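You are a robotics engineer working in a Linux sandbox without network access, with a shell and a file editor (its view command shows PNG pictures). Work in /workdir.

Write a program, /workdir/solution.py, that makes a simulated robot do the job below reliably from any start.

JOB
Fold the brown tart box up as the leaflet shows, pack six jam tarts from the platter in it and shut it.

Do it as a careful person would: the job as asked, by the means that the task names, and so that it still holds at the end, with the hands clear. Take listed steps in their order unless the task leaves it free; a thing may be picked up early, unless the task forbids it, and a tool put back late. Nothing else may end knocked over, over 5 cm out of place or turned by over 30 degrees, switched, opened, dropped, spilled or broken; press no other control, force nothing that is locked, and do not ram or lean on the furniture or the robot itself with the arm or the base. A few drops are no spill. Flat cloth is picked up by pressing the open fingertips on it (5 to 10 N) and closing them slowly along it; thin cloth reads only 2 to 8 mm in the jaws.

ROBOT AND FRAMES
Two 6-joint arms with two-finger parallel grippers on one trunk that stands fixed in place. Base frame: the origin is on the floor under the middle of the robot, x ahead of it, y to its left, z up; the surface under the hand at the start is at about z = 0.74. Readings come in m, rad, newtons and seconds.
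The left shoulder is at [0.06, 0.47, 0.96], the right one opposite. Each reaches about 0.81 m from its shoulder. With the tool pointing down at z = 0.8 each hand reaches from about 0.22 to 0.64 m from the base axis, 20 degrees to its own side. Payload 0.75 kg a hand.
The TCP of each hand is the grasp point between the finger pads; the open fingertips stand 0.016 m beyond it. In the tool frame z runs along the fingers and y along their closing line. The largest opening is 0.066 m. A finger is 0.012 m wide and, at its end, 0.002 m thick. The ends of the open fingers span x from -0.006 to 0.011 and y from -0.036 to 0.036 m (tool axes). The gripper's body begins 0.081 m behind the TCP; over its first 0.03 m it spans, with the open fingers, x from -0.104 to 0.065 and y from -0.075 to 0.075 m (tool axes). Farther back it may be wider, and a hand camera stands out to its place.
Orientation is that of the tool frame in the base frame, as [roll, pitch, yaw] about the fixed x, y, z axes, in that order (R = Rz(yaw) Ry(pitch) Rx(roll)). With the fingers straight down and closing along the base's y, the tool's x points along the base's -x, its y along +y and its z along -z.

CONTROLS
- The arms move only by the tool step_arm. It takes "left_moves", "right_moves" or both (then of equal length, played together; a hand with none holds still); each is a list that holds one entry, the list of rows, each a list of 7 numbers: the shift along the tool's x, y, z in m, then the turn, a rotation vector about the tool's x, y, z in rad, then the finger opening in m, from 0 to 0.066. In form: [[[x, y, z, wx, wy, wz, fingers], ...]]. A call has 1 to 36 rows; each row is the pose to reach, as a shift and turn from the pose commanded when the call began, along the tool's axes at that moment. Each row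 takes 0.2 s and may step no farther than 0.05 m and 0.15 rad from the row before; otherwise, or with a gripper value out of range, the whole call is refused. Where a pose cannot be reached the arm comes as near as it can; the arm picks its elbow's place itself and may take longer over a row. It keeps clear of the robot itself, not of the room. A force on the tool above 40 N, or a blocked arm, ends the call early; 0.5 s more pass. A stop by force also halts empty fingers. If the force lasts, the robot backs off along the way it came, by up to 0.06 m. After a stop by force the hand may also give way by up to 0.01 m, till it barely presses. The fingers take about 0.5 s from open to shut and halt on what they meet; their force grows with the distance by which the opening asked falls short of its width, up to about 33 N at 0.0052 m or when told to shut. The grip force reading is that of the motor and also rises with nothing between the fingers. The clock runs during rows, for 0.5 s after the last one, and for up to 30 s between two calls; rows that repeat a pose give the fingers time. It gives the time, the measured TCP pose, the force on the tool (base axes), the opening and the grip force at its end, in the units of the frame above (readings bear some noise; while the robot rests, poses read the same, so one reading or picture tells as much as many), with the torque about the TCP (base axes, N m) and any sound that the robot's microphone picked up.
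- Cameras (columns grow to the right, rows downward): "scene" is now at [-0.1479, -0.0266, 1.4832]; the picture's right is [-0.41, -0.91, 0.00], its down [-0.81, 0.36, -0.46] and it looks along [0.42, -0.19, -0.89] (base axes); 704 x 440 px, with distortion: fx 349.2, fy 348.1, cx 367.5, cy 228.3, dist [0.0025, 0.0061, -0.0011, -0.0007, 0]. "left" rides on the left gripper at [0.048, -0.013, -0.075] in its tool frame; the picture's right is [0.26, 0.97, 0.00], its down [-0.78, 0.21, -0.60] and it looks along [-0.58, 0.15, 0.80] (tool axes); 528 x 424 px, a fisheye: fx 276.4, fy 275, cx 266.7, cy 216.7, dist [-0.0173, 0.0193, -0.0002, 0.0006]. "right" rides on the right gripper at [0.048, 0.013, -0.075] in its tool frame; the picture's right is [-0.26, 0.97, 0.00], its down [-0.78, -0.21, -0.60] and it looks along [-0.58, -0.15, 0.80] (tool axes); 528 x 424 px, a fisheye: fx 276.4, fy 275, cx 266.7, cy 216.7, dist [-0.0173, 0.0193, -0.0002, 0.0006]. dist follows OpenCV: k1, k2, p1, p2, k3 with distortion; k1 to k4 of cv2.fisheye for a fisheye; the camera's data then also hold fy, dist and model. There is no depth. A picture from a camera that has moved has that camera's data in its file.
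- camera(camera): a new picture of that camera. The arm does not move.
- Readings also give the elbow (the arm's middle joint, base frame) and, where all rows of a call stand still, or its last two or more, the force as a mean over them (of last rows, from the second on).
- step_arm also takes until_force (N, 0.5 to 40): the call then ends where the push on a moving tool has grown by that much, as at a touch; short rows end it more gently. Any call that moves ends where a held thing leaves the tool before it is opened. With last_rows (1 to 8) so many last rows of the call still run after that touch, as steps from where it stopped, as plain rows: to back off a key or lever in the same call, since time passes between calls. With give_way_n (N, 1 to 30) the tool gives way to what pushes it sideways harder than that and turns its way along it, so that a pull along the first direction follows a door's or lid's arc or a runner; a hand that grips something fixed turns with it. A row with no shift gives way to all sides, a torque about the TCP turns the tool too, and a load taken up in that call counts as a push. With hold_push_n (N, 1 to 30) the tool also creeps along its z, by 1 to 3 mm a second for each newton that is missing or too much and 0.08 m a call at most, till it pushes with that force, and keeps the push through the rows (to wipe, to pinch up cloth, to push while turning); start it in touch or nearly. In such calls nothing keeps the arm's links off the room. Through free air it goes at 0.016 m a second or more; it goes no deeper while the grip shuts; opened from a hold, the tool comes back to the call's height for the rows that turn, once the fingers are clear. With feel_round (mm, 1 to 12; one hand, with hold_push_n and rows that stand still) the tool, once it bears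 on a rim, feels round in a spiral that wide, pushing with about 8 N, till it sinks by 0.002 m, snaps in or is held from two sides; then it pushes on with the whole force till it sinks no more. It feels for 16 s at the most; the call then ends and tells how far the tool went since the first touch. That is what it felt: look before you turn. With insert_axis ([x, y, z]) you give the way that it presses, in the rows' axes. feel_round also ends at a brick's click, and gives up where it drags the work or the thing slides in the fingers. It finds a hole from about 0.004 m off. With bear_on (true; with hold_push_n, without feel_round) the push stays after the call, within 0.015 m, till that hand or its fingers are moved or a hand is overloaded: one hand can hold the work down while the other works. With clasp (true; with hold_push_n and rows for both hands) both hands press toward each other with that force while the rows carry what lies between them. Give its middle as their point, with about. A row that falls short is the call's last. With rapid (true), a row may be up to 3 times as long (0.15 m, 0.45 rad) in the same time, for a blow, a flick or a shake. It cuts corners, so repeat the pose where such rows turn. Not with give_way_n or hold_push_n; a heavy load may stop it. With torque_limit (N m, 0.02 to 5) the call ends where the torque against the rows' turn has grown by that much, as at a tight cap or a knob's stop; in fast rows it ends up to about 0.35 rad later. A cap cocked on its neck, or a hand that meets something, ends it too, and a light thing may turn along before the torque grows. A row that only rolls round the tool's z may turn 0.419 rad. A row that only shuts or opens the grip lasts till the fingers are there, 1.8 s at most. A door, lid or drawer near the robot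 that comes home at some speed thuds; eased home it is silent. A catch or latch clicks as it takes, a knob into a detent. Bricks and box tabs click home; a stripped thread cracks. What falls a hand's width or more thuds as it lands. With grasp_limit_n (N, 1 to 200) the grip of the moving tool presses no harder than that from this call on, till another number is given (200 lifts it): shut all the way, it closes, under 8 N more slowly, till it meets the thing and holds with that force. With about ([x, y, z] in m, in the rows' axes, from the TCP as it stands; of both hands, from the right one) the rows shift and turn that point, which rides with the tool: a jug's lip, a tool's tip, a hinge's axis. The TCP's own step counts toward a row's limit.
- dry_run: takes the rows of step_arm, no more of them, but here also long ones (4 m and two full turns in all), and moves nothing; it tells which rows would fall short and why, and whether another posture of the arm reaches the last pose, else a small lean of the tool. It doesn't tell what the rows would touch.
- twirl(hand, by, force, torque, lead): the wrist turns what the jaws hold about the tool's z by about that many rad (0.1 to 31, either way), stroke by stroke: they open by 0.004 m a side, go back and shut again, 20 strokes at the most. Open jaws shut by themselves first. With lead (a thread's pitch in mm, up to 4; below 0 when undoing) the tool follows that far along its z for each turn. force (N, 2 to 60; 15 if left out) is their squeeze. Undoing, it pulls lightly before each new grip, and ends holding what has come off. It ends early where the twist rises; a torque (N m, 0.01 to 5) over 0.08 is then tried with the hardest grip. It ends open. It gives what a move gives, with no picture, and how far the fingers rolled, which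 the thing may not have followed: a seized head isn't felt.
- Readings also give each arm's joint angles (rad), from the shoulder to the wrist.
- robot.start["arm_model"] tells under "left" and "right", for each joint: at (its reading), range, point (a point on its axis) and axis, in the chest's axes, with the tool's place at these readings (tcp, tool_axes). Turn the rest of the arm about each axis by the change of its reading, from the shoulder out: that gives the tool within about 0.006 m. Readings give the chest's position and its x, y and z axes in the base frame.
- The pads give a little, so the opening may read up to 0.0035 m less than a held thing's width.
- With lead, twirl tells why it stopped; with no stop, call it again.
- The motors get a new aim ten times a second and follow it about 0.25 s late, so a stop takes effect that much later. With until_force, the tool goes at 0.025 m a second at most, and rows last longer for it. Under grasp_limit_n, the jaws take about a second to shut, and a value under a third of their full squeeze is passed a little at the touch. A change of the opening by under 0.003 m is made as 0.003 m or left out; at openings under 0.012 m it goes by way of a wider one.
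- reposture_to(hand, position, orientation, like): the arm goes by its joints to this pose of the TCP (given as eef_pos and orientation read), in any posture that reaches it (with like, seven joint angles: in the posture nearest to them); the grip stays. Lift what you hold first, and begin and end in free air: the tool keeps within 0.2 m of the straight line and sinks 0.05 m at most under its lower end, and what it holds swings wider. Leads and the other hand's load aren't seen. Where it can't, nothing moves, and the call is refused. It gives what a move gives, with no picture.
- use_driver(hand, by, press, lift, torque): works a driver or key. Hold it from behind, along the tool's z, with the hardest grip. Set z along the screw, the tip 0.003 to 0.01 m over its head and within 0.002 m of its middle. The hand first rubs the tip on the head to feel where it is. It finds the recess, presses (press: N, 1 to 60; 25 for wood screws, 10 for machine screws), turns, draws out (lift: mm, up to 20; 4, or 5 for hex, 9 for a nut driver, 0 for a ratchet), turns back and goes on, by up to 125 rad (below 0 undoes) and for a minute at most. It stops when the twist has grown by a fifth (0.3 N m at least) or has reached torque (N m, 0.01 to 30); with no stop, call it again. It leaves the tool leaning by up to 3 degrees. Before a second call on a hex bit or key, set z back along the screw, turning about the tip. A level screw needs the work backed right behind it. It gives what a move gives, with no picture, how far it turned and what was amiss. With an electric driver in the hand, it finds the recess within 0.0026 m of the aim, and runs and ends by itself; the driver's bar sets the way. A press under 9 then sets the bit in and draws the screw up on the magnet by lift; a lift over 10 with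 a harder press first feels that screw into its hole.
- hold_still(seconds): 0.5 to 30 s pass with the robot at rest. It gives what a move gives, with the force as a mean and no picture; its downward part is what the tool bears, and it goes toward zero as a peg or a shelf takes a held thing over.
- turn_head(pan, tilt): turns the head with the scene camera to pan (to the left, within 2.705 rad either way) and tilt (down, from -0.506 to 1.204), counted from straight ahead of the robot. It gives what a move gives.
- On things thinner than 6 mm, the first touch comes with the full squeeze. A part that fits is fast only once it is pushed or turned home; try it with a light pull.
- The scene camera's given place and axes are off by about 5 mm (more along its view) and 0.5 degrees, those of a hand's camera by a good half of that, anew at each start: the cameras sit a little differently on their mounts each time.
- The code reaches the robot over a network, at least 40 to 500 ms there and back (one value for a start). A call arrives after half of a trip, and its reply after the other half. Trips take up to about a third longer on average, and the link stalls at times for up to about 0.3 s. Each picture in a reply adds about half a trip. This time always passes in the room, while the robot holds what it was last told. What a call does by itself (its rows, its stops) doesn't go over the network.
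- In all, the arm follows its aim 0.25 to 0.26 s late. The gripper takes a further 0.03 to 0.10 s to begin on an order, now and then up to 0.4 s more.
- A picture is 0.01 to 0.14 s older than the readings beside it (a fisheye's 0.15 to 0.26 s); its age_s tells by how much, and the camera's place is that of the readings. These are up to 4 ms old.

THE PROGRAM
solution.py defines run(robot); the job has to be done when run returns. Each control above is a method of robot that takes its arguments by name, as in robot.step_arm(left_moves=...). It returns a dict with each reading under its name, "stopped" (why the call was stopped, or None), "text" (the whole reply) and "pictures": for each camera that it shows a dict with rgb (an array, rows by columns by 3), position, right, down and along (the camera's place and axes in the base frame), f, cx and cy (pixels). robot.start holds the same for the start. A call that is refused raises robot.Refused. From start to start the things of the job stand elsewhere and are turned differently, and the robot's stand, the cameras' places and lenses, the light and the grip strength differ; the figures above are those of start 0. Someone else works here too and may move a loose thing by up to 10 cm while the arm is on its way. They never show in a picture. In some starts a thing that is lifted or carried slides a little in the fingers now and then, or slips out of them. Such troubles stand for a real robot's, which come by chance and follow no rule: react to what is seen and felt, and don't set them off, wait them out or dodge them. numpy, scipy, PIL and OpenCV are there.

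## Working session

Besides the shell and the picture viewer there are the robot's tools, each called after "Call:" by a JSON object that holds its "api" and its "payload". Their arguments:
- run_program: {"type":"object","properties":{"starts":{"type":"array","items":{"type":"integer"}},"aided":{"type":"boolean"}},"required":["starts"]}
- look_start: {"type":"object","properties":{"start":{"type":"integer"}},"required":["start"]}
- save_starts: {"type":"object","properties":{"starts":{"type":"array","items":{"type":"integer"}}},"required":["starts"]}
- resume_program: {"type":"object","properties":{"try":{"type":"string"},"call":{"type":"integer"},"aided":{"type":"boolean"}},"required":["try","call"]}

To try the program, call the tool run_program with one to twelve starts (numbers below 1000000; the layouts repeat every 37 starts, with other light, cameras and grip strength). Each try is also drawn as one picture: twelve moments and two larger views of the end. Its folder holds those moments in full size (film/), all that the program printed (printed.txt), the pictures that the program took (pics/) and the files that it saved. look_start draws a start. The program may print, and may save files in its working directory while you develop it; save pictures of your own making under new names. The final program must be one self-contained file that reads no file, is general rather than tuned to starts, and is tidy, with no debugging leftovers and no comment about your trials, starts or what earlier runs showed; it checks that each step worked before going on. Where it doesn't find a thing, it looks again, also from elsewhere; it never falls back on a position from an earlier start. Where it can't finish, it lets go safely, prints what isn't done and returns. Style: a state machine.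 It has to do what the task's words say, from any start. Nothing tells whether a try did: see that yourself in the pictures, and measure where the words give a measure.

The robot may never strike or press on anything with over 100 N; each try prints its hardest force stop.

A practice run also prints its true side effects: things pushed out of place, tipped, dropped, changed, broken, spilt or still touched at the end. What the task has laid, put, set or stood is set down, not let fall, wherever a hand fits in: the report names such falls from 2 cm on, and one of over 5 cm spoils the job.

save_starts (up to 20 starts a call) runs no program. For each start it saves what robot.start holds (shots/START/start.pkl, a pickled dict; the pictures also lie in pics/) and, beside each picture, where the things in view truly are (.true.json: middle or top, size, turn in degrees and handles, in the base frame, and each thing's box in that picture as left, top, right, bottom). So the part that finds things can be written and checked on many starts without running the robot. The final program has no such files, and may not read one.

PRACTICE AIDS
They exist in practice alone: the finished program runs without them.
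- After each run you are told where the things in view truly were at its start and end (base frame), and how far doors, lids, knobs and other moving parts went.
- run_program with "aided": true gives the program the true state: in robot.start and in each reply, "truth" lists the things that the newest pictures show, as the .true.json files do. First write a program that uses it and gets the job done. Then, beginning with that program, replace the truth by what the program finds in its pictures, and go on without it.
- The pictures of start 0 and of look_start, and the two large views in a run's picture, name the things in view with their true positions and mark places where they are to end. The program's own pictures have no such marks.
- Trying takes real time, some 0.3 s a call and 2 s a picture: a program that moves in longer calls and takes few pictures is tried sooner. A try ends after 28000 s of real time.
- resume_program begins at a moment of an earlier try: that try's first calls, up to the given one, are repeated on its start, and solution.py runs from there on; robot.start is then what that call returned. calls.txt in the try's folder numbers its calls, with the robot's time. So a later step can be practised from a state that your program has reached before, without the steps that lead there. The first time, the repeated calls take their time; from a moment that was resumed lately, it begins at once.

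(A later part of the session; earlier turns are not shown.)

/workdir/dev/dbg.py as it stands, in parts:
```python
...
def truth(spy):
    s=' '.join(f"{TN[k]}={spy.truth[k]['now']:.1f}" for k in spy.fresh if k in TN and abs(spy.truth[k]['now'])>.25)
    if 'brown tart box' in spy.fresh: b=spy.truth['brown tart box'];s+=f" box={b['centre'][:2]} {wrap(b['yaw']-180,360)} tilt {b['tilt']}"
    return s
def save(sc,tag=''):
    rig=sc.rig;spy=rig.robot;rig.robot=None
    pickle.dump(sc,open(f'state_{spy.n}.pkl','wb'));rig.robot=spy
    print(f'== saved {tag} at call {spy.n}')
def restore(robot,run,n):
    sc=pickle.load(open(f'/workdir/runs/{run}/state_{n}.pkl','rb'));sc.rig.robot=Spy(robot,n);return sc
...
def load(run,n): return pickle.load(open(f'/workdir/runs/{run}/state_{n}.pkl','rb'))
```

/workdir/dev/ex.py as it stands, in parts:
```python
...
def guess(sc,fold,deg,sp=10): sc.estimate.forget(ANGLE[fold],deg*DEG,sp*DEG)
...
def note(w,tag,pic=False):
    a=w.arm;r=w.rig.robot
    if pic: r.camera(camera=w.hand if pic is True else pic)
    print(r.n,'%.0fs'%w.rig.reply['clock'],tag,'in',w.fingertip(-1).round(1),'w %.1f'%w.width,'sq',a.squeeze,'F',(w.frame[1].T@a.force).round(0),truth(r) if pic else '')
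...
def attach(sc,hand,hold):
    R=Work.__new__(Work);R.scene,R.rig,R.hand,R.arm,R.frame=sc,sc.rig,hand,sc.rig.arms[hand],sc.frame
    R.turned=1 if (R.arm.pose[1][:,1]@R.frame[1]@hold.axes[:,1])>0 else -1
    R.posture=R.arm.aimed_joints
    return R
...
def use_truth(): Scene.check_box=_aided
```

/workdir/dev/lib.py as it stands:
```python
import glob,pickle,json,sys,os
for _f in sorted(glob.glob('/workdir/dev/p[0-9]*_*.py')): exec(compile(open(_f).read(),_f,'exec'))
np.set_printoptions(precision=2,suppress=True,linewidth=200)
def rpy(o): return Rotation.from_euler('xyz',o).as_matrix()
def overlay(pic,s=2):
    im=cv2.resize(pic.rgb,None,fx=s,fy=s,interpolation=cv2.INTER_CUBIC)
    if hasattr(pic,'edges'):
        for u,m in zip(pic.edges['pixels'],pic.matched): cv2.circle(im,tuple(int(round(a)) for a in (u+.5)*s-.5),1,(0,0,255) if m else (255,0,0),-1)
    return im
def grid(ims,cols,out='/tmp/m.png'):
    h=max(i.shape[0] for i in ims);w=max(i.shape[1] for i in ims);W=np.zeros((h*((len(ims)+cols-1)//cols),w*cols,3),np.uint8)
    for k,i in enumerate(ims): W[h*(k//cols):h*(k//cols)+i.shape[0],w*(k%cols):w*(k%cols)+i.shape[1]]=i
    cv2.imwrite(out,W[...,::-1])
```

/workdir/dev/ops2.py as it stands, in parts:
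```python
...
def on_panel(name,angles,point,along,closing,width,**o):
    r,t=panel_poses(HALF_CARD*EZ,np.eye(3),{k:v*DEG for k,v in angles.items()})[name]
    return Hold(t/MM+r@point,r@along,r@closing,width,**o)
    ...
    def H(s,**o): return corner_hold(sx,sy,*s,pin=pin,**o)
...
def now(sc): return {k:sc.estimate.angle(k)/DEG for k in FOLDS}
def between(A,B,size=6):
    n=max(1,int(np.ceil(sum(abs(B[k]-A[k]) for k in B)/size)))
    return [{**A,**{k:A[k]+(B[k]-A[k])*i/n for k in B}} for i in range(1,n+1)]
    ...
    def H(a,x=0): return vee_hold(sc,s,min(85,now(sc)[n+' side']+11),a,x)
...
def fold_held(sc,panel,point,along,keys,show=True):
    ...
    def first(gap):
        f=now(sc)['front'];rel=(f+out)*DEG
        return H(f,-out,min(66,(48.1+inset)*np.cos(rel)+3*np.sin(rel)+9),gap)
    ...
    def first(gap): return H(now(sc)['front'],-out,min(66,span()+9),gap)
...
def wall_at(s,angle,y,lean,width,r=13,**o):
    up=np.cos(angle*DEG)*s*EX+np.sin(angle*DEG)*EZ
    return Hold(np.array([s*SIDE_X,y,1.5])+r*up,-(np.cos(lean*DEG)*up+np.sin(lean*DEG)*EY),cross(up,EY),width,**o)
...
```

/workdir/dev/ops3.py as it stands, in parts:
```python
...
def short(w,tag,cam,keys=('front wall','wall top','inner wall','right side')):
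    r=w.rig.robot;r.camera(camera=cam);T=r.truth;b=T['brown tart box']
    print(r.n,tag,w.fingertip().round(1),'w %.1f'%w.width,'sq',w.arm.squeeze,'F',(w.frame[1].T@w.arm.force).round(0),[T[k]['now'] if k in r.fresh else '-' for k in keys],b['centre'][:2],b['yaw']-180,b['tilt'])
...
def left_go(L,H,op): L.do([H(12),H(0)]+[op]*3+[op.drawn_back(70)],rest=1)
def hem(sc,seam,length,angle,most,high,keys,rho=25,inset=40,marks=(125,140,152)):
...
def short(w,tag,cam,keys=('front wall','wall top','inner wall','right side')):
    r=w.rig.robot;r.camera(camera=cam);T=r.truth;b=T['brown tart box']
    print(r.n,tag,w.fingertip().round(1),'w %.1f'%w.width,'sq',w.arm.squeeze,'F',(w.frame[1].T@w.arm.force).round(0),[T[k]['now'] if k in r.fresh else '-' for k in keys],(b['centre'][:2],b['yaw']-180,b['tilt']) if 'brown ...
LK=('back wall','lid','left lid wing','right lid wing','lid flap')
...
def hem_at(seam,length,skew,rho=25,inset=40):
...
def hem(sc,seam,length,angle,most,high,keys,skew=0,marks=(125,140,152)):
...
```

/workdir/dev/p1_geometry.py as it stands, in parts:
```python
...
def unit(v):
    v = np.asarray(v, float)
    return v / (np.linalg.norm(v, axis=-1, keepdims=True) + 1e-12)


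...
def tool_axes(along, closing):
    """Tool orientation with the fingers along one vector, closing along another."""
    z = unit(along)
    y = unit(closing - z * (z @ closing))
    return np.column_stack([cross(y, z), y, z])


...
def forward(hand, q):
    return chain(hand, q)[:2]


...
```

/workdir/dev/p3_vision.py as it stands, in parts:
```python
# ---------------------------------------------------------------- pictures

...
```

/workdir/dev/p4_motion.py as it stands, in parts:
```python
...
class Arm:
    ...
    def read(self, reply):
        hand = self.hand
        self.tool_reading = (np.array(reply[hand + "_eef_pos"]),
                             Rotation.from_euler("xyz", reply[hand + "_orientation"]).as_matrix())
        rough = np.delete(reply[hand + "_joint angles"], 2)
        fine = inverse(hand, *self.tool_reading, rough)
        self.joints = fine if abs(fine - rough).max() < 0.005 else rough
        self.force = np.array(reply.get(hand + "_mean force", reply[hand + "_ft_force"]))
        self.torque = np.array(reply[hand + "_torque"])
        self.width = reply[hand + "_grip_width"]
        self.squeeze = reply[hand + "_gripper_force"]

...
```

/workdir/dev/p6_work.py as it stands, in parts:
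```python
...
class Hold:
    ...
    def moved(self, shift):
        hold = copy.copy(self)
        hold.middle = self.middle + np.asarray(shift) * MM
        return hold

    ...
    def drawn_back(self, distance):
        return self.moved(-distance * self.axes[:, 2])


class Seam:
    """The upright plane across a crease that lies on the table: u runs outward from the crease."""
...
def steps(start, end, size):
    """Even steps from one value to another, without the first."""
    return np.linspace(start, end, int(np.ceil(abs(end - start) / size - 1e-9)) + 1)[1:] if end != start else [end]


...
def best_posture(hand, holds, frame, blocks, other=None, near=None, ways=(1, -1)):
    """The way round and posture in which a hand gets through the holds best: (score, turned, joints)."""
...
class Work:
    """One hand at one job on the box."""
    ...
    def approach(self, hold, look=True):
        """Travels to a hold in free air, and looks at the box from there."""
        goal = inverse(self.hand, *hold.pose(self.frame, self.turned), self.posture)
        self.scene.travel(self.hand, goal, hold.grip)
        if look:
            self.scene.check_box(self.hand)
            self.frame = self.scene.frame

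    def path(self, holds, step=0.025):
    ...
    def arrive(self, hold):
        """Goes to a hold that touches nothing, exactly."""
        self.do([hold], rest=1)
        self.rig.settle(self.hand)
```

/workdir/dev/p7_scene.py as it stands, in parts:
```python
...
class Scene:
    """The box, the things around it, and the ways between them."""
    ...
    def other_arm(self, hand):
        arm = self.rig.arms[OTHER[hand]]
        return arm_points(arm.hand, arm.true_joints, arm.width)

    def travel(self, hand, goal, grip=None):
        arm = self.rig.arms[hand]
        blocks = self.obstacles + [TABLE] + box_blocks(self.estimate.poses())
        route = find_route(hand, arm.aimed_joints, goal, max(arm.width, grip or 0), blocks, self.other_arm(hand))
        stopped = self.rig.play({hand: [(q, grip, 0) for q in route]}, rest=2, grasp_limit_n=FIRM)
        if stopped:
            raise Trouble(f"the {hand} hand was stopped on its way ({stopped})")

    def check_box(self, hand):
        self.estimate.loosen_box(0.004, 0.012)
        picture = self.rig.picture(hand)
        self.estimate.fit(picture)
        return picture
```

```bash
cd /workdir/dev
cat > /tmp/a.py <<'E'
from ops3 import *
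sc=load('117_start3',390)
def holds(A,panel,point,along,keys):
    def G(A,width=3,grip=0): return on_panel(panel,A,np.array(point,float),np.array(along,float),EZ,width,grip=grip)
    op=G(A,28,28);H=[op.drawn_back(50),op]
    for k in keys:
        leg=between(A,k);A=leg[-1];H+=[G(B) for B in leg[::-4][::-1]]
    return H
def ok(H): 
    b=best_posture('right',H,sc.frame,sc.obstacles+[TABLE],sc.other_arm('right'));return '%.2f'%b[0] if b else ' -- '
A=now(sc)
for lean in (-10,0,10,20):
  for up in (35,45,60):
    print(lean,up,[ok(holds(A,'near wing',(-(WING_X+26),-310,0),(np.sin(lean*DEG),np.cos(lean*DEG),0),[{'back':up},{'near wing':m}])) for m in (100,115,130)])
for sk in (-25,0,25):
  for x in (-30,30):
    print('flap',sk,x,[ok(holds(A,'flap',(x,-355,0),(np.sin(sk*DEG),np.cos(sk*DEG),0),[{'flap':40},{'back':b,'flap':75},{'flap':130}])) for b in (0,10,24)])
for sk in (-20,0,20):
  for seam in (Seam(-WING_X,-255,-EX),Seam(0,FLAP_Y,-EY)):
    at=hem_at(seam,35.5,sk);b=best_posture('right',[at(65,0,135,9),at(65,extra=9),at(120),at(168)],sc.frame,sc.obstacles,sc.other_arm('right'));print(sk,b and b[0])
E
python - < /tmp/a.py
```

```text
-10 35 ['0.47', '0.42', ' -- ']
-10 45 ['0.47', '0.46', '0.46']
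-10 60 ['0.48', '0.47', '0.47']
0 35 [' -- ', ' -- ', ' -- ']
0 45 [' -- ', ' -- ', ' -- ']
0 60 [' -- ', ' -- ', ' -- ']
10 35 [' -- ', ' -- ', ' -- ']
10 45 [' -- ', ' -- ', ' -- ']
10 60 [' -- ', ' -- ', ' -- ']
20 35 [' -- ', ' -- ', ' -- ']
20 45 [' -- ', ' -- ', ' -- ']
20 60 [' -- ', ' -- ', ' -- ']
flap -25 -30 [' -- ', '0.44', '0.50']
flap -25 30 [' -- ', '0.32', '0.38']
flap 0 -30 [' -- ', '0.52', '0.57']
flap 0 30 [' -- ', '0.51', '0.56']
flap 25 -30 [' -- ', ' -- ', '0.49']
flap 25 30 [' -- ', ' -- ', '0.52']
-20 0.5832930266533417
-20 0.6019025166422007
0 0.6421668872107297
0 0.5733532242763718
20 0.6061432895225731
20 None
```

```bash
cd /workdir; cat > solution.py <<'E'
import sys;sys.path.insert(0,'/workdir/dev')
from ops3 import *
def run(robot):
    sc=restore(robot,'117_start3',390);r=sc.rig.robot;e=sc.estimate;use_truth()
    b=now(sc)['back']
    fold_held(sc,'near wing',(-(WING_X+26),-310,0),(np.sin(-10*DEG),np.cos(10*DEG),0),[{'back':45,'near wing':10},{'near wing':118},{'near wing':60},{'back':b}]);save(sc)
    fold_held(sc,'flap',(20,-355,0),(0,1,0),[{'flap':40},{'back':10,'flap':75},{'flap':128},{'flap':75}]);save(sc)
    A=now(sc)
    hem(sc,Seam(WING_X,-255,EX),35.5,65,158,110,LK,skew=-20,marks=())
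    hem(sc,Seam(-WING_X,-255,-EX),35.5,60,158,90,LK,skew=0,marks=())
    hem(sc,Seam(0,FLAP_Y,-EY),35.3,65,171,90,LK,skew=0,marks=())
    sc.check_box('right');save(sc)
E
```

```text
(no output)
```

Call:
{"api": "resume_program", "payload": {"try": "117_start3", "call": 390, "aided": true}}

```text
start 3: the program ran to its end; ended at 689 s after 65 calls; force stops 0; side effects: tart box right side is still touched; picture: runs/120_start3/film.png
truly, at the start (base frame, m): brown tart box middle [0.439, -0.214, 0.742], turned 173.0 degrees; jam tart middle [0.573, 0.11, 0.761], turned 18.0 degrees; brown tart box inside top [0.438, -0.215, 0.743], turned 173.0 degrees; jam tart middle [0.577, 0.196, 0.761], turned 42.0 degrees; jam tart middle [0.566, 0.018, 0.761], turned 32.0 degrees; jam tart middle [0.491, 0.204, 0.761], turned 78.0 degrees; jam tart middle [0.486, 0.11, 0.761], turned 1.0 degrees; jam tart middle [0.483, 0.027, 0.761], turned 43.0 degrees; brown tart box front wall middle [0.454, -0.091, 0.742], turned to -0.1 degrees (shut 90.0, open 0.0); brown tart box right front ear middle [0.338, -0.074, 0.742], turned to 0.0 degrees (shut 90.0, open 0.0); brown tart box wall top middle [0.458, -0.067, 0.742], turned to -0.0 degrees (shut 90.0, open 0.0); brown tart box right side middle [0.321, -0.198, 0.742], turned to 0.0 degrees (shut 90.0, open 0.0); brown tart box inner wall middle [0.461, -0.042, 0.742], turned to -0.0 degrees (shut 90.0, open 0.0); brown tart box left front ear middle [0.572, -0.104, 0.742], turned to 0.0 degrees (shut 90.0, open 0.0); brown tart box left side middle [0.556, -0.229, 0.742], turned to 0.0 degrees (shut 90.0, open 0.0); platter middle [0.529, 0.111, 0.745], turned -3.0 degrees
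truly, at the end (base frame, m): brown tart box middle [0.404, -0.199, 0.742], turned 175.0 degrees; jam tart middle [0.574, 0.114, 0.761], turned 17.0 degrees; jam tart middle [0.579, 0.2, 0.761], turned 41.0 degrees; jam tart middle [0.565, 0.023, 0.761], turned 31.0 degrees; jam tart middle [0.493, 0.209, 0.761], turned 77.0 degrees; jam tart middle [0.487, 0.116, 0.761], turned 1.0 degrees; brown tart box right side middle [0.308, -0.19, 0.763], turned to 89.1 degrees (shut 90.0, open 0.0); brown tart box lid flap middle [0.373, -0.535, 0.759], turned to 91.3 degrees (shut 90.0, open 0.0); brown tart box inner wall middle [0.413, -0.105, 0.763], turned to 88.3 degrees (shut 90.0, open 0.0); brown tart box wall top middle [0.413, -0.101, 0.785], turned to 90.7 degrees (shut 90.0, open 0.0); brown tart box front wall middle [0.414, -0.098, 0.763], turned to 89.3 degrees (shut 90.0, open 0.0); brown tart box lid middle [0.382, -0.439, 0.742], turned to -0.4 degrees (shut 90.0, open 0.0); brown tart box left lid wing middle [0.475, -0.451, 0.758], turned to 84.1 degrees (shut 90.0, open 0.0); brown tart box right lid wing middle [0.287, -0.433, 0.758], turned to 78.4 degrees (shut 90.0, open 0.0); brown tart box right back ear middle [0.323, -0.29, 0.763], turned to 89.9 degrees (shut 90.0, open 0.0); brown tart box left side middle [0.501, -0.208, 0.763], turned to 89.3 degrees (shut 90.0, open 0.0)
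truly, parts that move: brown tart box front wall turns from 90 (shut) to 0 (open) degrees: -0.1 at the start, -0.1 to 89.3 on the way, 89.3 at the end; brown tart box right front ear turns from 90 (shut) to 0 (open) degrees: 0 at the start, 0 to 89.5 on the way, 89.5 at the end; brown tart box wall top turns from 90 (shut) to 0 (open) degrees: -0 at the start, -0 to 90.8 on the way, 90.7 at the end; brown tart box right side turns from 90 (shut) to 0 (open) degrees: 0 at the start, 0 to 89.2 on the way, 89.1 at the end; brown tart box inner wall turns from 90 (shut) to 0 (open) degrees: -0 at the start, -0 to 88.3 on the way, 88.3 at the end; brown tart box left front ear turns from 90 (shut) to 0 (open) degrees: 0 at the start, 0 to 89.5 on the way, 89.5 at the end; brown tart box left side turns from 90 (shut) to 0 (open) degrees: 0 at the start, 0 to 89.4 on the way, 89.3 at the end; brown tart box lid flap turns from 90 (shut) to 0 (open) degrees: -2.9 at the start, -34.3 to 170 on the way, 91.3 at the end
15.4 near side=89.1 inner=88.3 top=90.8 front=89.3 lid=-3.1 far wing=65.5 near back ear=89.9 near wing=58.9 box=[0.405, -0.199] -5.0 tilt 0
420 619s {'flap': 40} in [  20.3 -329.9  103.4] w 2.0 sq 33.2 F [ 2. -2. -0.] flap=37.6 near front ear=89.5 near side=89.1 inner=88.3 top=90.8 front=89.3 lid=-1.6 far wing=65.5 box=[0.405, -0.199] -5.0 tilt 0
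422 622s {'back': 10, 'flap': 75} in [  20.5 -339.5   46.8] w 2.0 sq 33.0 F [ 1. -1.  2.] flap=73.2 near side=89.1 inner=88.3 top=90.8 front=89.3 lid=-1.6 far wing=65.5 near wing=58.9 near back ear=89.9 far side=89.4 box=[0.405, -0.199] -5.0 tilt 0
424 626s {'flap': 128} in [  20.1 -323.8   43.4] w 2.0 sq 32.9 F [-2. -1.  1.] flap=126.7 near side=89.1 lid=-1.6 inner=88.3 top=90.8 front=89.3 far wing=65.5 near wing=58.9 near back ear=89.9 back=8.3 box=[0.405, -0.199] -5.0 tilt 0
426 628s {'flap': 75} in [  19.5 -339.7   46.4] w 1.8 sq 33.3 F [-3. -0.  0.] flap=74.9 near side=89.1 inner=88.3 top=90.8 front=89.3 lid=-2.0 far wing=65.5 near wing=58.9 near back ear=89.9 far side=89.4 box=[0.405, -0.199] -5.0 tilt 0
   aided 429 flap=65.6 near side=89.1 inner=88.3 top=90.8 front=89.3 lid=-2.0 far wing=65.5 near back ear=89.9 near wing=58.9 box=[0.405, -0.199] -5.0 tilt 0
== saved  at call 429
432 in [  81.8 -255.2   11.7] w 65.8 sq 0.0 F [-1. -1.  2.] [3.5, -2.8, 65.5, '-', 65.6] ([0.405, -0.199], -5.0, 0)
435 158 [  61.3 -253.8   10.4] w 21.5 sq 0.1 F [ 2. -1. 17.] [-0.0, 0.0, 156.0, 58.9, 65.6] ([0.405, -0.199], -5.0, 0)
437 free [  80.4 -254.5  119. ] w 60.0 sq 0.0 F [-1.  1. -2.] ['-', -0.5, 84.1, '-', 65.5] ([0.404, -0.199], -5.0, 0)
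440 in [ -86.7 -255.3    9.8] w 66.0 sq 0.1 F [ 1. -0.  1.] ['-', -0.5, '-', 58.9, 65.5] ([0.404, -0.199], -5.0, 0)
443 158 [ -65.2 -256.1    7.9] w 20.0 sq 0.0 F [-3. -0. 22.] [-0.0, 0.0, '-', 147.8, 65.5] ([0.404, -0.199], -5.0, 0)
445 free [ -81.5 -254.6   96.9] w 60.0 sq 0.0 F [-1.  0. -2.] ['-', -0.4, '-', 78.4, 65.5] ([0.404, -0.199], -5.0, 0)
448 in [  -1.7 -331.2    9.7] w 66.0 sq 0.0 F [1. 1. 2.] ['-', -0.5, 84.1, 78.4, 65.5] ([0.404, -0.199], -5.0, 0)
451 171 [  -2.3 -306.6    4.9] w 15.0 sq 0.1 F [-1. -0. 17.] [0.0, -0.0, 84.1, 78.4, 170.0] ([0.404, -0.199], -5.0, 0)
453 free [   0.1 -327.8   98. ] w 60.0 sq 0.0 F [ 0. -0. -2.] ['-', -0.4, 84.1, 78.4, 91.3] ([0.404, -0.199], -5.0, 0)
   aided 455 near side=89.1 flap=91.3 inner=88.3 top=90.7 front=89.3 lid=-0.4 far wing=84.1 near wing=78.4 near back ear=89.9 far side=89.3 box=[0.404, -0.199] -5.0 tilt 0
== saved  at call 455
```

```bash
cd /workdir/dev; cat >> ops3.py <<'E'
def lid_frame(psi,back=90):
    b=min(psi,back);h=np.array([0,BACK_Y,1.5])+43.4*np.array([0,-np.cos(b*DEG),np.sin(b*DEG)])
    return h,np.array([0,-np.cos(psi*DEG),np.sin(psi*DEG)]),np.array([0,-np.sin(psi*DEG),-np.cos(psi*DEG)])
def lid_push(psi,d=165,gap=0,push=0,x=0,w=24,back=90,side=0):
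    h,u,n=lid_frame(psi,back);al=np.interp(psi,(40,180),(42,85))*DEG
    along=unit(np.array([np.tan(side*DEG),np.cos(al),-np.sin(al)]));ax=tool_axes(along,EX)
    return Hold(h+d*u+x*EX+(1.5+gap+5*abs(ax[:,0]@n))*n,along,EX,w,push=push)
def wing_grip(s,A,lean,width=3,grip=0,y=-290,r=20):
    n=('far' if s>0 else 'near')+' wing'
    return on_panel(n,A,np.array([s*(WING_X+r),y,0]),np.array([-s*np.cos(lean*DEG),np.sin(lean*DEG),0]),EZ,width,grip=grip)
def stop_hold(gap=0,x=0,z=22,out=40,push=0):
    return Hold((x,FRONT_Y+1.5+gap+5*np.cos(out*DEG),z),-unit(np.array([-.2,np.tan(out*DEG),1])),EX,24,push=push)
E
cat > /tmp/a.py <<'E'
from ops3 import *
sc=load('120_start3',455)
def ok(H,hand='right',other=True): 
    b=best_posture(hand,H,sc.frame,sc.obstacles,sc.other_arm(hand) if other else None);return '%.2f'%b[0] if b else ' -- '
A=now(sc)
for s in (1,-1):
  print(s,[ok([wing_grip(s,A,l,28,28).drawn_back(50)]+[wing_grip(s,{**A,'back':b},l) for b in (0,30,60,90)]) for l in (0,20,35,45,55)])
for side in (-20,0,20):
  print(side,ok([lid_push(35,gap=30,side=side)]+[lid_push(p,side=side) for p in (35,60,90,120,150,180)],other=False))
print(ok([stop_hold().drawn_back(70),stop_hold()],'left'))
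E
python - < /tmp/a.py
```

```text
1 [' -- ', ' -- ', ' -- ', '0.42', '0.56']
-1 [' -- ', ' -- ', ' -- ', ' -- ', ' -- ']
-20 0.59
0 0.57
20 0.44
0.54
```

```bash
cd /workdir; cat > solution.py <<'E'
import sys;sys.path.insert(0,'/workdir/dev')
from ops3 import *
def run(robot):
    sc=restore(robot,'120_start3',455);r=sc.rig.robot;e=sc.estimate;use_truth()
    A=now(sc);G=lambda b,w=3,g=0: wing_grip(1,{**A,'back':b},50,w,g)
    w=Work(sc,'right',[G(0,28,28).drawn_back(50)]+[G(b) for b in (0,30,60,90)])
    w.approach(G(0,28,28).drawn_back(50),look=False);w.arrive(G(0,28,28));w.do([G(0)]*4,rest=1);short(w,'grip','right',LK)
    w.do([G(b) for b in steps(0,90,6)],rest=1);short(w,'up','scene',LK)
    w.do([G(b) for b in steps(90,38,7)]+[G(38,28,28)]*3+[G(38,28,28).drawn_back(60)],rest=1);short(w,'free','scene',LK)
    guess(sc,'back',36,5)
    sc.travel('right',HOME['right'])
    op=wall_at(-1,90,62,26,26,r=20);H=lambda p: wall_at(-1,90,62,26,3,r=20,grip=0,push=p)
    L=attach(sc,'left',H(0));left_go(L,H,op)
    sc.check_box('left');save(sc)
    L=Work(sc,'left',[stop_hold(10).drawn_back(70),stop_hold()])
    L.approach(stop_hold(10).drawn_back(70),look=False);L.do([stop_hold(10)]);L.arrive(stop_hold(2));note(L,'stop')
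    b=now(sc)['back']
    w=Work(sc,'right',[lid_push(b,gap=30,side=-10)]+[lid_push(p,side=-10) for p in (b,60,90,120,150,180)])
    w.approach(lid_push(b,gap=30,side=-10),look=False);last=b
    for m in (90,125,140,160,168):
        w.do([lid_push(p,side=-10) for p in steps(last,m,5)],rest=1);short(w,str(m),'scene',LK);last=m
        if m in(125,168): save(sc);r.camera(camera='left');print(truth(r))
    for m,p in ((174,0),(180,0),(180,20),(180,32)):
        w.do([lid_push(a,side=-10,push=p) for a in steps(last,m,2)],rest=2);short(w,'%d %d'%(m,p),'scene',LK);last=m
    save(sc)
    w.do([lid_push(180,gap=g,side=-10) for g in (3,10,40,90)],rest=3);short(w,'free','scene',LK);r.camera(camera='left');print(truth(r))
E
```

```text
(no output)
```

Call:
{"api": "resume_program", "payload": {"try": "120_start3", "call": 455, "aided": true}}

```text
start 3: the program crashed; ended at 726 s after 21 calls; force stops 0; side effects: none; picture: runs/121_start3/film.png
truly, at the start (base frame, m): brown tart box middle [0.439, -0.214, 0.742], turned 173.0 degrees; jam tart middle [0.573, 0.11, 0.761], turned 18.0 degrees; brown tart box inside top [0.438, -0.215, 0.743], turned 173.0 degrees; jam tart middle [0.577, 0.196, 0.761], turned 42.0 degrees; jam tart middle [0.566, 0.018, 0.761], turned 32.0 degrees; jam tart middle [0.491, 0.204, 0.761], turned 78.0 degrees; jam tart middle [0.486, 0.11, 0.761], turned 1.0 degrees; jam tart middle [0.483, 0.027, 0.761], turned 43.0 degrees; brown tart box front wall middle [0.454, -0.091, 0.742], turned to -0.1 degrees (shut 90.0, open 0.0); brown tart box right front ear middle [0.338, -0.074, 0.742], turned to 0.0 degrees (shut 90.0, open 0.0); brown tart box wall top middle [0.458, -0.067, 0.742], turned to -0.0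 degrees (shut 90.0, open 0.0); brown tart box right side middle [0.321, -0.198, 0.742], turned to 0.0 degrees (shut 90.0, open 0.0); brown tart box inner wall middle [0.461, -0.042, 0.742], turned to -0.0 degrees (shut 90.0, open 0.0); brown tart box left front ear middle [0.572, -0.104, 0.742], turned to 0.0 degrees (shut 90.0, open 0.0); brown tart box left side middle [0.556, -0.229, 0.742], turned to 0.0 degrees (shut 90.0, open 0.0); platter middle [0.529, 0.111, 0.745], turned -3.0 degrees
truly, at the end (base frame, m): brown tart box middle [0.405, -0.196, 0.741], turned 174.0 degrees; jam tart middle [0.574, 0.114, 0.761], turned 17.0 degrees; brown tart box inside top [0.405, -0.198, 0.743], turned 174.0 degrees; jam tart middle [0.579, 0.2, 0.761], turned 41.0 degrees; jam tart middle [0.565, 0.023, 0.761], turned 31.0 degrees; jam tart middle [0.493, 0.209, 0.761], turned 77.0 degrees; jam tart middle [0.487, 0.116, 0.761], turned 1.0 degrees; jam tart middle [0.483, 0.033, 0.761], turned 43.0 degrees; brown tart box front wall middle [0.415, -0.095, 0.763], turned to 89.3 degrees (shut 90.0, open 0.0); brown tart box wall top middle [0.415, -0.098, 0.784], turned to 90.7 degrees (shut 90.0, open 0.0); brown tart box inner wall middle [0.415, -0.102, 0.763], turned to 88.3 degrees (shut 90.0, open 0.0); brown tart box right front ear middle [0.346, -0.092, 0.763], turned to 89.5 degrees (shut 90.0, open 0.0); brown tart box right side middle [0.309, -0.187, 0.763], turned to 89.1 degrees (shut 90.0, open 0.0); brown tart box left side middle [0.502, -0.206, 0.763], turned to 89.3 degrees (shut 90.0, open 0.0); platter middle [0.53, 0.117, 0.745], turned -4.0 degrees; brown tart box right back ear middle [0.324, -0.287, 0.763], turned to 89.9 degrees (shut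 90.0, open 0.0)
truly, parts that move: brown tart box front wall turns from 90 (shut) to 0 (open) degrees: -0.1 at the start, -0.1 to 89.3 on the way, 89.3 at the end; brown tart box right front ear turns from 90 (shut) to 0 (open) degrees: 0 at the start, 0 to 89.5 on the way, 89.5 at the end; brown tart box wall top turns from 90 (shut) to 0 (open) degrees: -0 at the start, -0 to 90.8 on the way, 90.7 at the end; brown tart box right side turns from 90 (shut) to 0 (open) degrees: 0 at the start, 0 to 89.2 on the way, 89.1 at the end; brown tart box inner wall turns from 90 (shut) to 0 (open) degrees: -0 at the start, -0 to 88.3 on the way, 88.3 at the end; brown tart box left front ear turns from 90 (shut) to 0 (open) degrees: 0 at the start, 0 to 0 on the way, 0 at the end; brown tart box left side turns from 90 (shut) to 0 (open) degrees: 0 at the start, 0 to 89.3 on the way, 89.3 at the end; brown tart box lid flap turns from 90 (shut) to 0 (open) degrees: -2.9 at the start, -34.3 to 170 on the way, 91.3 at the end
463 grip [  97.5 -287.1   25.1] w 2.0 sq 33.2 F [-0.  6. 21.] ['-', -0.0, 84.1, '-', 91.3] ([0.404, -0.2], -5.0, 0)
465 up [ 97.  -88.1 189.8] w 1.8 sq 32.7 F [-5. -5.  0.] ['-', 6.0, 82.0, '-', 91.3] ([0.405, -0.199], -5.0, 0)
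467 free [  97.3 -250.9  191.8] w 27.8 sq 0.0 F [ 0.  1. -2.] ['-', '-', 83.2, '-', 91.3] ([0.404, -0.199], -5.0, 0)
   aided 471 near front ear=89.5 top=90.7 near side=89.1 inner=88.3 front=89.3 near back ear=89.9 far side=89.3 flap=91.3 near wing=78.3 box=[0.405, -0.196] -6.0 tilt 0
== saved  at call 471
476 726s stop in [-11.  107.8  20.4] w 23.0 sq 0.0 F [ 1. -1.  1.] 
Traceback (most recent call last):
  File "solution.py", line 18, in run
    w=Work(sc,'right',[lid_push(b,gap=30,side=-10)]+[lid_push(p,side=-10) for p in (b,60,90,120,150,180)])
  File "/workdir/dev/p6_work.py", line 103, in __init__
    raise Trouble(f"the {hand} hand can't work where the box stands")
lib.Trouble: the right hand can't work where the box stands
```

```bash
cd /workdir; cat > solution.py <<'E'
import sys;sys.path.insert(0,'/workdir/dev')
from ops3 import *
def run(robot):
    sc=restore(robot,'121_start3',471);r=sc.rig.robot;e=sc.estimate;use_truth()
    L=Work(sc,'left',[stop_hold(10).drawn_back(70),stop_hold()])
    L.approach(stop_hold(10).drawn_back(70),look=False);L.do([stop_hold(10)]);L.arrive(stop_hold(2));note(L,'stop')
    b=now(sc)['back'];print(b)
    w=Work(sc,'right',[lid_push(b,gap=30,side=-10)]+[lid_push(p,side=-10) for p in (b,60,90,120,135)])
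    w.approach(lid_push(b,gap=30,side=-10),look=False);last=b
    for m in (90,125,140,160,168):
        w.do([lid_push(p,side=-10) for p in steps(last,m,5)],rest=1);short(w,str(m),'scene',LK);last=m
        if m in(125,168): save(sc);r.camera(camera='left');print(truth(r))
        if m==125: L.do([stop_hold(10),stop_hold(10).drawn_back(110)],rest=1)
    for m,p in ((174,0),(180,0),(180,20),(180,32)):
        w.do([lid_push(a,side=-10,push=p) for a in steps(last,m,2)],rest=2);short(w,'%d %d'%(m,p),'scene',LK);last=m
    save(sc)
    w.do([lid_push(180,gap=g,side=-10) for g in (3,10,40,90)],rest=3);short(w,'free','scene',LK);r.camera(camera='left');print(truth(r))
E
```

```text
(no output)
```

Call:
{"api": "resume_program", "payload": {"try": "121_start3", "call": 471, "aided": true}}

```text
start 3: the program crashed; ended at 726 s after 5 calls; force stops 0; side effects: none; picture: runs/122_start3/film.png
truly, at the start (base frame, m): brown tart box middle [0.439, -0.214, 0.742], turned 173.0 degrees; jam tart middle [0.573, 0.11, 0.761], turned 18.0 degrees; brown tart box inside top [0.438, -0.215, 0.743], turned 173.0 degrees; jam tart middle [0.577, 0.196, 0.761], turned 42.0 degrees; jam tart middle [0.566, 0.018, 0.761], turned 32.0 degrees; jam tart middle [0.491, 0.204, 0.761], turned 78.0 degrees; jam tart middle [0.486, 0.11, 0.761], turned 1.0 degrees; jam tart middle [0.483, 0.027, 0.761], turned 43.0 degrees; brown tart box front wall middle [0.454, -0.091, 0.742], turned to -0.1 degrees (shut 90.0, open 0.0); brown tart box right front ear middle [0.338, -0.074, 0.742], turned to 0.0 degrees (shut 90.0, open 0.0); brown tart box wall top middle [0.458, -0.067, 0.742], turned to -0.0 degrees (shut 90.0, open 0.0); brown tart box right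 side middle [0.321, -0.198, 0.742], turned to 0.0 degrees (shut 90.0, open 0.0); brown tart box inner wall middle [0.461, -0.042, 0.742], turned to -0.0 degrees (shut 90.0, open 0.0); brown tart box left front ear middle [0.572, -0.104, 0.742], turned to 0.0 degrees (shut 90.0, open 0.0); brown tart box left side middle [0.556, -0.229, 0.742], turned to 0.0 degrees (shut 90.0, open 0.0); platter middle [0.529, 0.111, 0.745], turned -3.0 degrees
truly, at the end (base frame, m): brown tart box middle [0.405, -0.196, 0.741], turned 174.0 degrees; jam tart middle [0.574, 0.114, 0.761], turned 17.0 degrees; brown tart box inside top [0.405, -0.198, 0.743], turned 174.0 degrees; jam tart middle [0.579, 0.2, 0.761], turned 41.0 degrees; jam tart middle [0.565, 0.023, 0.761], turned 31.0 degrees; jam tart middle [0.493, 0.209, 0.761], turned 77.0 degrees; jam tart middle [0.487, 0.116, 0.761], turned 1.0 degrees; jam tart middle [0.483, 0.033, 0.761], turned 43.0 degrees; brown tart box front wall middle [0.415, -0.095, 0.763], turned to 89.3 degrees (shut 90.0, open 0.0); brown tart box wall top middle [0.415, -0.098, 0.784], turned to 90.7 degrees (shut 90.0, open 0.0); brown tart box inner wall middle [0.415, -0.102, 0.763], turned to 88.3 degrees (shut 90.0, open 0.0); brown tart box right front ear middle [0.346, -0.092, 0.763], turned to 89.5 degrees (shut 90.0, open 0.0); brown tart box right side middle [0.309, -0.187, 0.763], turned to 89.1 degrees (shut 90.0, open 0.0); brown tart box left side middle [0.502, -0.206, 0.763], turned to 89.3 degrees (shut 90.0, open 0.0); platter middle [0.53, 0.117, 0.745], turned -4.0 degrees; brown tart box right back ear middle [0.324, -0.287, 0.763], turned to 89.9 degrees (shut 90.0, open 0.0)
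truly, parts that move: brown tart box front wall turns from 90 (shut) to 0 (open) degrees: -0.1 at the start, -0.1 to 89.3 on the way, 89.3 at the end; brown tart box right front ear turns from 90 (shut) to 0 (open) degrees: 0 at the start, 0 to 89.5 on the way, 89.5 at the end; brown tart box wall top turns from 90 (shut) to 0 (open) degrees: -0 at the start, -0 to 90.7 on the way, 90.7 at the end; brown tart box right side turns from 90 (shut) to 0 (open) degrees: 0 at the start, 0 to 89.1 on the way, 89.1 at the end; brown tart box inner wall turns from 90 (shut) to 0 (open) degrees: -0 at the start, -0 to 88.3 on the way, 88.3 at the end; brown tart box left front ear turns from 90 (shut) to 0 (open) degrees: 0 at the start, 0 to 0 on the way, 0 at the end; brown tart box left side turns from 90 (shut) to 0 (open) degrees: 0 at the start, 0 to 89.3 on the way, 89.3 at the end; brown tart box lid flap turns from 90 (shut) to 0 (open) degrees: 91.3 at the start, 91.3 to 110.3 on the way, 91.3 at the end
476 726s stop in [-11.1 108.2  20.8] w 23.0 sq 0.1 F [ 4. -5. -2.] 
36.0
Traceback (most recent call last):
  File "solution.py", line 9, in run
    w.approach(lid_push(b,gap=30,side=-10),look=False);last=b
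    ~~~~~~~~~~^^^^^^^^^^^^^^^^^^^^^^^^^^^^^^^^^^^^^^^^
  File "/workdir/dev/p6_work.py", line 119, in approach
    self.scene.travel(self.hand, goal, hold.grip)
    ~~~~~~~~~~~~~~~~~^^^^^^^^^^^^^^^^^^^^^^^^^^^^
  File "/workdir/dev/p7_scene.py", line 25, in travel
    route = find_route(hand, arm.aimed_joints, goal, max(arm.width, grip or 0), blocks, self.other_arm(hand))
  File "/workdir/dev/p5_room.py", line 97, in find_route
    raise Trouble(f"the {hand} hand finds no free way")
lib.Trouble: the right hand finds no free way
```

```bash
cd /workdir/dev; cat > dry.py <<'E'
"""Runs an experiment's solution.py against a purely kinematic robot: catches reach and route failures."""
import sys,os,runpy,collections
sys.path.insert(0,'/workdir/dev');os.chdir('/tmp')
import dbg,ex
from dbg import *
class Mock:
    start={};Refused=Exception;sc=None;clock=0
    def reply(s):
        r={'stopped':None,'text':'','clock':s.clock,'pictures':{}}
        for h,a in s.sc.rig.arms.items():
            p,R=forward(h,a.aim)
            r.update({h+'_eef_pos':p,h+'_orientation':Rotation.from_matrix(R).as_euler('xyz'),h+'_joint angles':np.insert(a.aim,2,0),h+'_ft_force':[0,0,20],h+'_torque':[0,0,0],h+'_grip_width':max(a.grip,.002),h+'_gripper_force':0})
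        return r
    def step_arm(s,**a): s.clock+=.7+.2*len((a.get('left_moves') or a.get('right_moves'))[0]);return s.reply()
    def __getattr__(s,k): return lambda **a: s.reply()
m=Mock();_restore=dbg.restore
def restore(robot,run,n):
    sc=_restore(robot,run,n);m.sc=sc
    sc.rig.robot.truth=collections.defaultdict(lambda: collections.defaultdict(lambda: 0));return sc
dbg.restore=ex.restore=restore
ex.use_truth=lambda: None
Scene.check_box=lambda s,h: None
runpy.run_path(sys.argv[1] if len(sys.argv)>1 else '/workdir/solution.py')['run'](m)
print('DRY OK, %.0f s'%m.clock)
E
cd /workdir; sed -i 's/w.approach(lid_push(b,gap=30,side=-10),look=False);last=b/w.approach(lid_push(b,gap=30,side=-10).drawn_back(70),look=False);w.do([lid_push(b,gap=30,side=-10)]);last=b/' solution.py; python dev/dry.py 2>&1 | tail -5
```

```text
497 180 32 [-0.  63.4 46.8] w 24.0 sq 0 F [ 0.  0. 20.] ['-', '-', '-', '-', '-'] 
== saved  at call 497
499 free [ -0.   63.4 136.8] w 24.0 sq 0 F [ 0.  0. 20.] ['-', '-', '-', '-', '-'] 

DRY OK, 30 s
```

Call:
{"api": "resume_program", "payload": {"try": "121_start3", "call": 471, "aided": true}}

```text
start 3: the program ran to its end; ended at 754 s after 29 calls; force stops 0; side effects: none; picture: runs/123_start3/film.png
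truly, at the start (base frame, m): brown tart box middle [0.439, -0.214, 0.742], turned 173.0 degrees; jam tart middle [0.573, 0.11, 0.761], turned 18.0 degrees; brown tart box inside top [0.438, -0.215, 0.743], turned 173.0 degrees; jam tart middle [0.577, 0.196, 0.761], turned 42.0 degrees; jam tart middle [0.566, 0.018, 0.761], turned 32.0 degrees; jam tart middle [0.491, 0.204, 0.761], turned 78.0 degrees; jam tart middle [0.486, 0.11, 0.761], turned 1.0 degrees; jam tart middle [0.483, 0.027, 0.761], turned 43.0 degrees; brown tart box front wall middle [0.454, -0.091, 0.742], turned to -0.1 degrees (shut 90.0, open 0.0); brown tart box right front ear middle [0.338, -0.074, 0.742], turned to 0.0 degrees (shut 90.0, open 0.0); brown tart box wall top middle [0.458, -0.067, 0.742], turned to -0.0 degrees (shut 90.0, open 0.0); brown tart box right side middle [0.321, -0.198, 0.742], turned to 0.0 degrees (shut 90.0, open 0.0); brown tart box inner wall middle [0.461, -0.042, 0.742], turned to -0.0 degrees (shut 90.0, open 0.0); brown tart box left front ear middle [0.572, -0.104, 0.742], turned to 0.0 degrees (shut 90.0, open 0.0); brown tart box left side middle [0.556, -0.229, 0.742], turned to 0.0 degrees (shut 90.0, open 0.0); platter middle [0.529, 0.111, 0.745], turned -3.0 degrees
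truly, at the end (base frame, m): brown tart box middle [0.405, -0.196, 0.741], turned 174.0 degrees; brown tart box inside top [0.405, -0.198, 0.743], turned 174.0 degrees; jam tart middle [0.579, 0.2, 0.761], turned 41.0 degrees; jam tart middle [0.565, 0.023, 0.761], turned 31.0 degrees; jam tart middle [0.493, 0.209, 0.761], turned 77.0 degrees; jam tart middle [0.487, 0.116, 0.761], turned 1.0 degrees; jam tart middle [0.483, 0.033, 0.761], turned 43.0 degrees; brown tart box wall top middle [0.415, -0.098, 0.784], turned to 90.7 degrees (shut 90.0, open 0.0); brown tart box inner wall middle [0.415, -0.102, 0.763], turned to 88.3 degrees (shut 90.0, open 0.0); brown tart box front wall middle [0.415, -0.095, 0.763], turned to 89.3 degrees (shut 90.0, open 0.0); brown tart box left side middle [0.502, -0.206, 0.763], turned to 89.3 degrees (shut 90.0, open 0.0); brown tart box right side middle [0.309, -0.187, 0.763], turned to 89.1 degrees (shut 90.0, open 0.0); platter middle [0.53, 0.117, 0.745], turned -4.0 degrees; brown tart box left back ear middle [0.468, -0.302, 0.763], turned to 88.8 degrees (shut 90.0, open 0.0); brown tart box right back ear middle [0.324, -0.287, 0.763], turned to 89.9 degrees (shut 90.0, open 0.0); brown tart box back wall middle [0.393, -0.318, 0.748], turned to 16.6 degrees (shut 90.0, open 0.0)
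truly, parts that move: brown tart box front wall turns from 90 (shut) to 0 (open) degrees: -0.1 at the start, -0.1 to 89.3 on the way, 89.3 at the end; brown tart box right front ear turns from 90 (shut) to 0 (open) degrees: 0 at the start, 0 to 89.5 on the way, 89.5 at the end; brown tart box wall top turns from 90 (shut) to 0 (open) degrees: -0 at the start, -0 to 90.7 on the way, 90.7 at the end; brown tart box right side turns from 90 (shut) to 0 (open) degrees: 0 at the start, 0 to 89.1 on the way, 89.1 at the end; brown tart box inner wall turns from 90 (shut) to 0 (open) degrees: -0 at the start, -0 to 88.3 on the way, 88.3 at the end; brown tart box left front ear turns from 90 (shut) to 0 (open) degrees: 0 at the start, 0 to 0 on the way, 0 at the end; brown tart box left side turns from 90 (shut) to 0 (open) degrees: 0 at the start, 0 to 89.3 on the way, 89.3 at the end; brown tart box right back ear turns from 90 (shut) to 0 (open) degrees: 89.9 at the start, 89.9 to 89.9 on the way, 89.9 at the end
474 723s stop in [-11.6 108.2  20.2] w 23.0 sq 0.0 F [-4.  4.  2.] 
36.0
478 90 [  -0.6 -106.9  209.9] w 23.8 sq 0.1 F [-2. -2.  0.] ['-', '-', '-', '-', '-'] ([0.405, -0.196], -6.0, 0)
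480 125 [ -0.  -10.1 182.6] w 23.8 sq 0.0 F [-2. -2.  0.] ['-', '-', '-', '-', '-'] ([0.405, -0.196], -6.0, 0)
== saved  at call 480
front=89.3 top=90.7 inner=88.3 near front ear=89.5 near side=89.1 far side=89.3 far back ear=88.8 near back ear=89.9 box=[0.405, -0.196] -6.0 tilt 0
484 140 [ -0.4  22.9 154. ] w 23.8 sq 0.1 F [-3. -3. -1.] ['-', '-', '-', '-', '-'] ([0.405, -0.196], -6.0, 0)
486 160 [ -0.2  53.3 103.4] w 23.8 sq 0.1 F [-2. -2. -0.] ['-', '-', '-', '-', '-'] ([0.405, -0.196], -6.0, 0)
488 168 [ 0.7 59.6 81. ] w 23.8 sq 0.2 F [-2. -4.  0.] ['-', '-', '-', '-', '-'] ([0.405, -0.196], -6.0, 0)
== saved  at call 488
top=90.7 inner=88.3 front=89.3 near front ear=89.5 far side=89.3 near side=89.1 far back ear=88.8 near back ear=89.9 box=[0.405, -0.196] -6.0 tilt 0
491 174 0 [ 0.3 63.3 63.9] w 23.8 sq 0.1 F [-3. -3.  1.] ['-', '-', '-', '-', '-'] ([0.405, -0.196], -6.0, 0)
493 180 0 [ 0.6 64.5 46.5] w 23.8 sq 0.0 F [-3. -3.  1.] ['-', '-', '-', '-', '-'] ([0.405, -0.196], -6.0, 0)
495 180 20 [-1.6 60.5 37.2] w 23.8 sq 0.0 F [1. 1. 1.] ['-', '-', '-', '-', '-'] ([0.405, -0.196], -6.0, 0)
497 180 32 [-3.9 56.6 28.8] w 23.8 sq 0.0 F [-0. -0.  0.] ['-', '-', '-', '-', '-'] ([0.405, -0.196], -6.0, 0)
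== saved  at call 497
499 free [  0.5  64.5 137.8] w 23.8 sq 0.0 F [ 0.  0. -2.] ['-', '-', '-', '-', '-'] ([0.405, -0.196], -6.0, 0)
top=90.7 inner=88.3 front=89.3 near front ear=89.5 far side=89.3 near side=89.1 far back ear=88.8 box=[0.405, -0.196] -6.0 tilt 0
```

View /workdir/runs/123_start3/film.png

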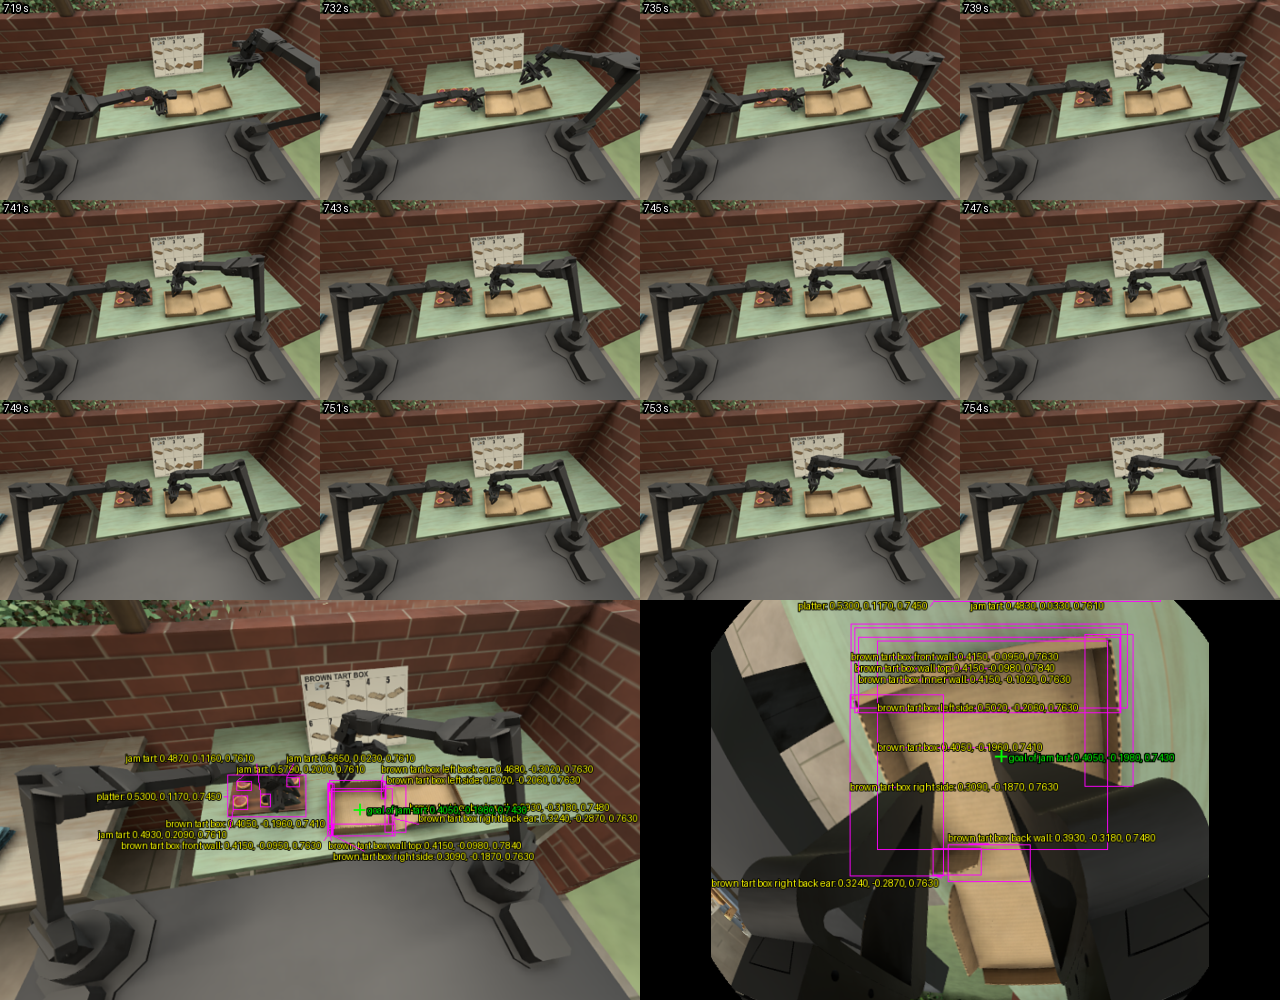

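```bash
cd /workdir/dev; cat >> ops3.py <<'E'
def lid_push(psi,d=168,gap=0,push=0,x=0,w=24,back=90,side=-10):
    h,u,n=lid_frame(psi,back);al=np.interp(psi,(20,180),(38,85))
    along=unit(np.array([np.tan(side*DEG),np.cos(al*DEG),-np.sin(al*DEG)]));ax=tool_axes(along,EX)
    lag=(193.5-d)*np.tan(np.clip(al+22-psi,0,50)*DEG)
    return Hold(h+d*u+x*EX+(1.5+gap+lag+5*abs(ax[:,0]@n))*n,along,EX,w,push=push)
E
cd /workdir; cat > solution.py <<'E'
import sys;sys.path.insert(0,'/workdir/dev')
from ops3 import *
def run(robot):
    sc=restore(robot,'121_start3',471);r=sc.rig.robot;e=sc.estimate;use_truth();guess(sc,'back',17,3)
    L=Work(sc,'left',[stop_hold(10).drawn_back(70),stop_hold()])
    L.approach(stop_hold(10).drawn_back(70),look=False);L.do([stop_hold(10)]);L.arrive(stop_hold(2));note(L,'stop')
    b=15;first=lid_push(b).moved((0,-50,0));print(first.middle/MM)
    w=Work(sc,'right',[first.drawn_back(50),first]+[lid_push(p) for p in (b,60,90,120,135)])
    w.approach(first.drawn_back(50),look=False);w.do([first,lid_push(b)]);last=b
    for m in (90,125,140,160,168):
        w.do([lid_push(p) for p in steps(last,m,5)],rest=1);short(w,str(m),'scene',LK);last=m
        if m in(125,168): save(sc);r.camera(camera='left');print(truth(r))
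        if m==125: L.do([stop_hold(10),stop_hold(10).drawn_back(110)],rest=1)
    for m,p in ((174,0),(180,0),(180,20),(180,32)):
        w.do([lid_push(a,push=p) for a in steps(last,m,2)],rest=2);short(w,'%d %d'%(m,p),'scene',LK);last=m
    save(sc)
    w.do([lid_push(180,gap=g) for g in (3,10,40,90)],rest=3);short(w,'free','scene',LK);r.camera(camera='left');print(truth(r))
E
python dev/dry.py 2>&1 | sed -n '2,3p;$p'
```

```text
[   0.   -363.98   25.69]
478 90 [  -0.  -107.4  212.9] w 24.0 sq 0 F [ 0.  0. 20.] ['-', '-', '-', '-', '-'] 
DRY OK, 31 s
```

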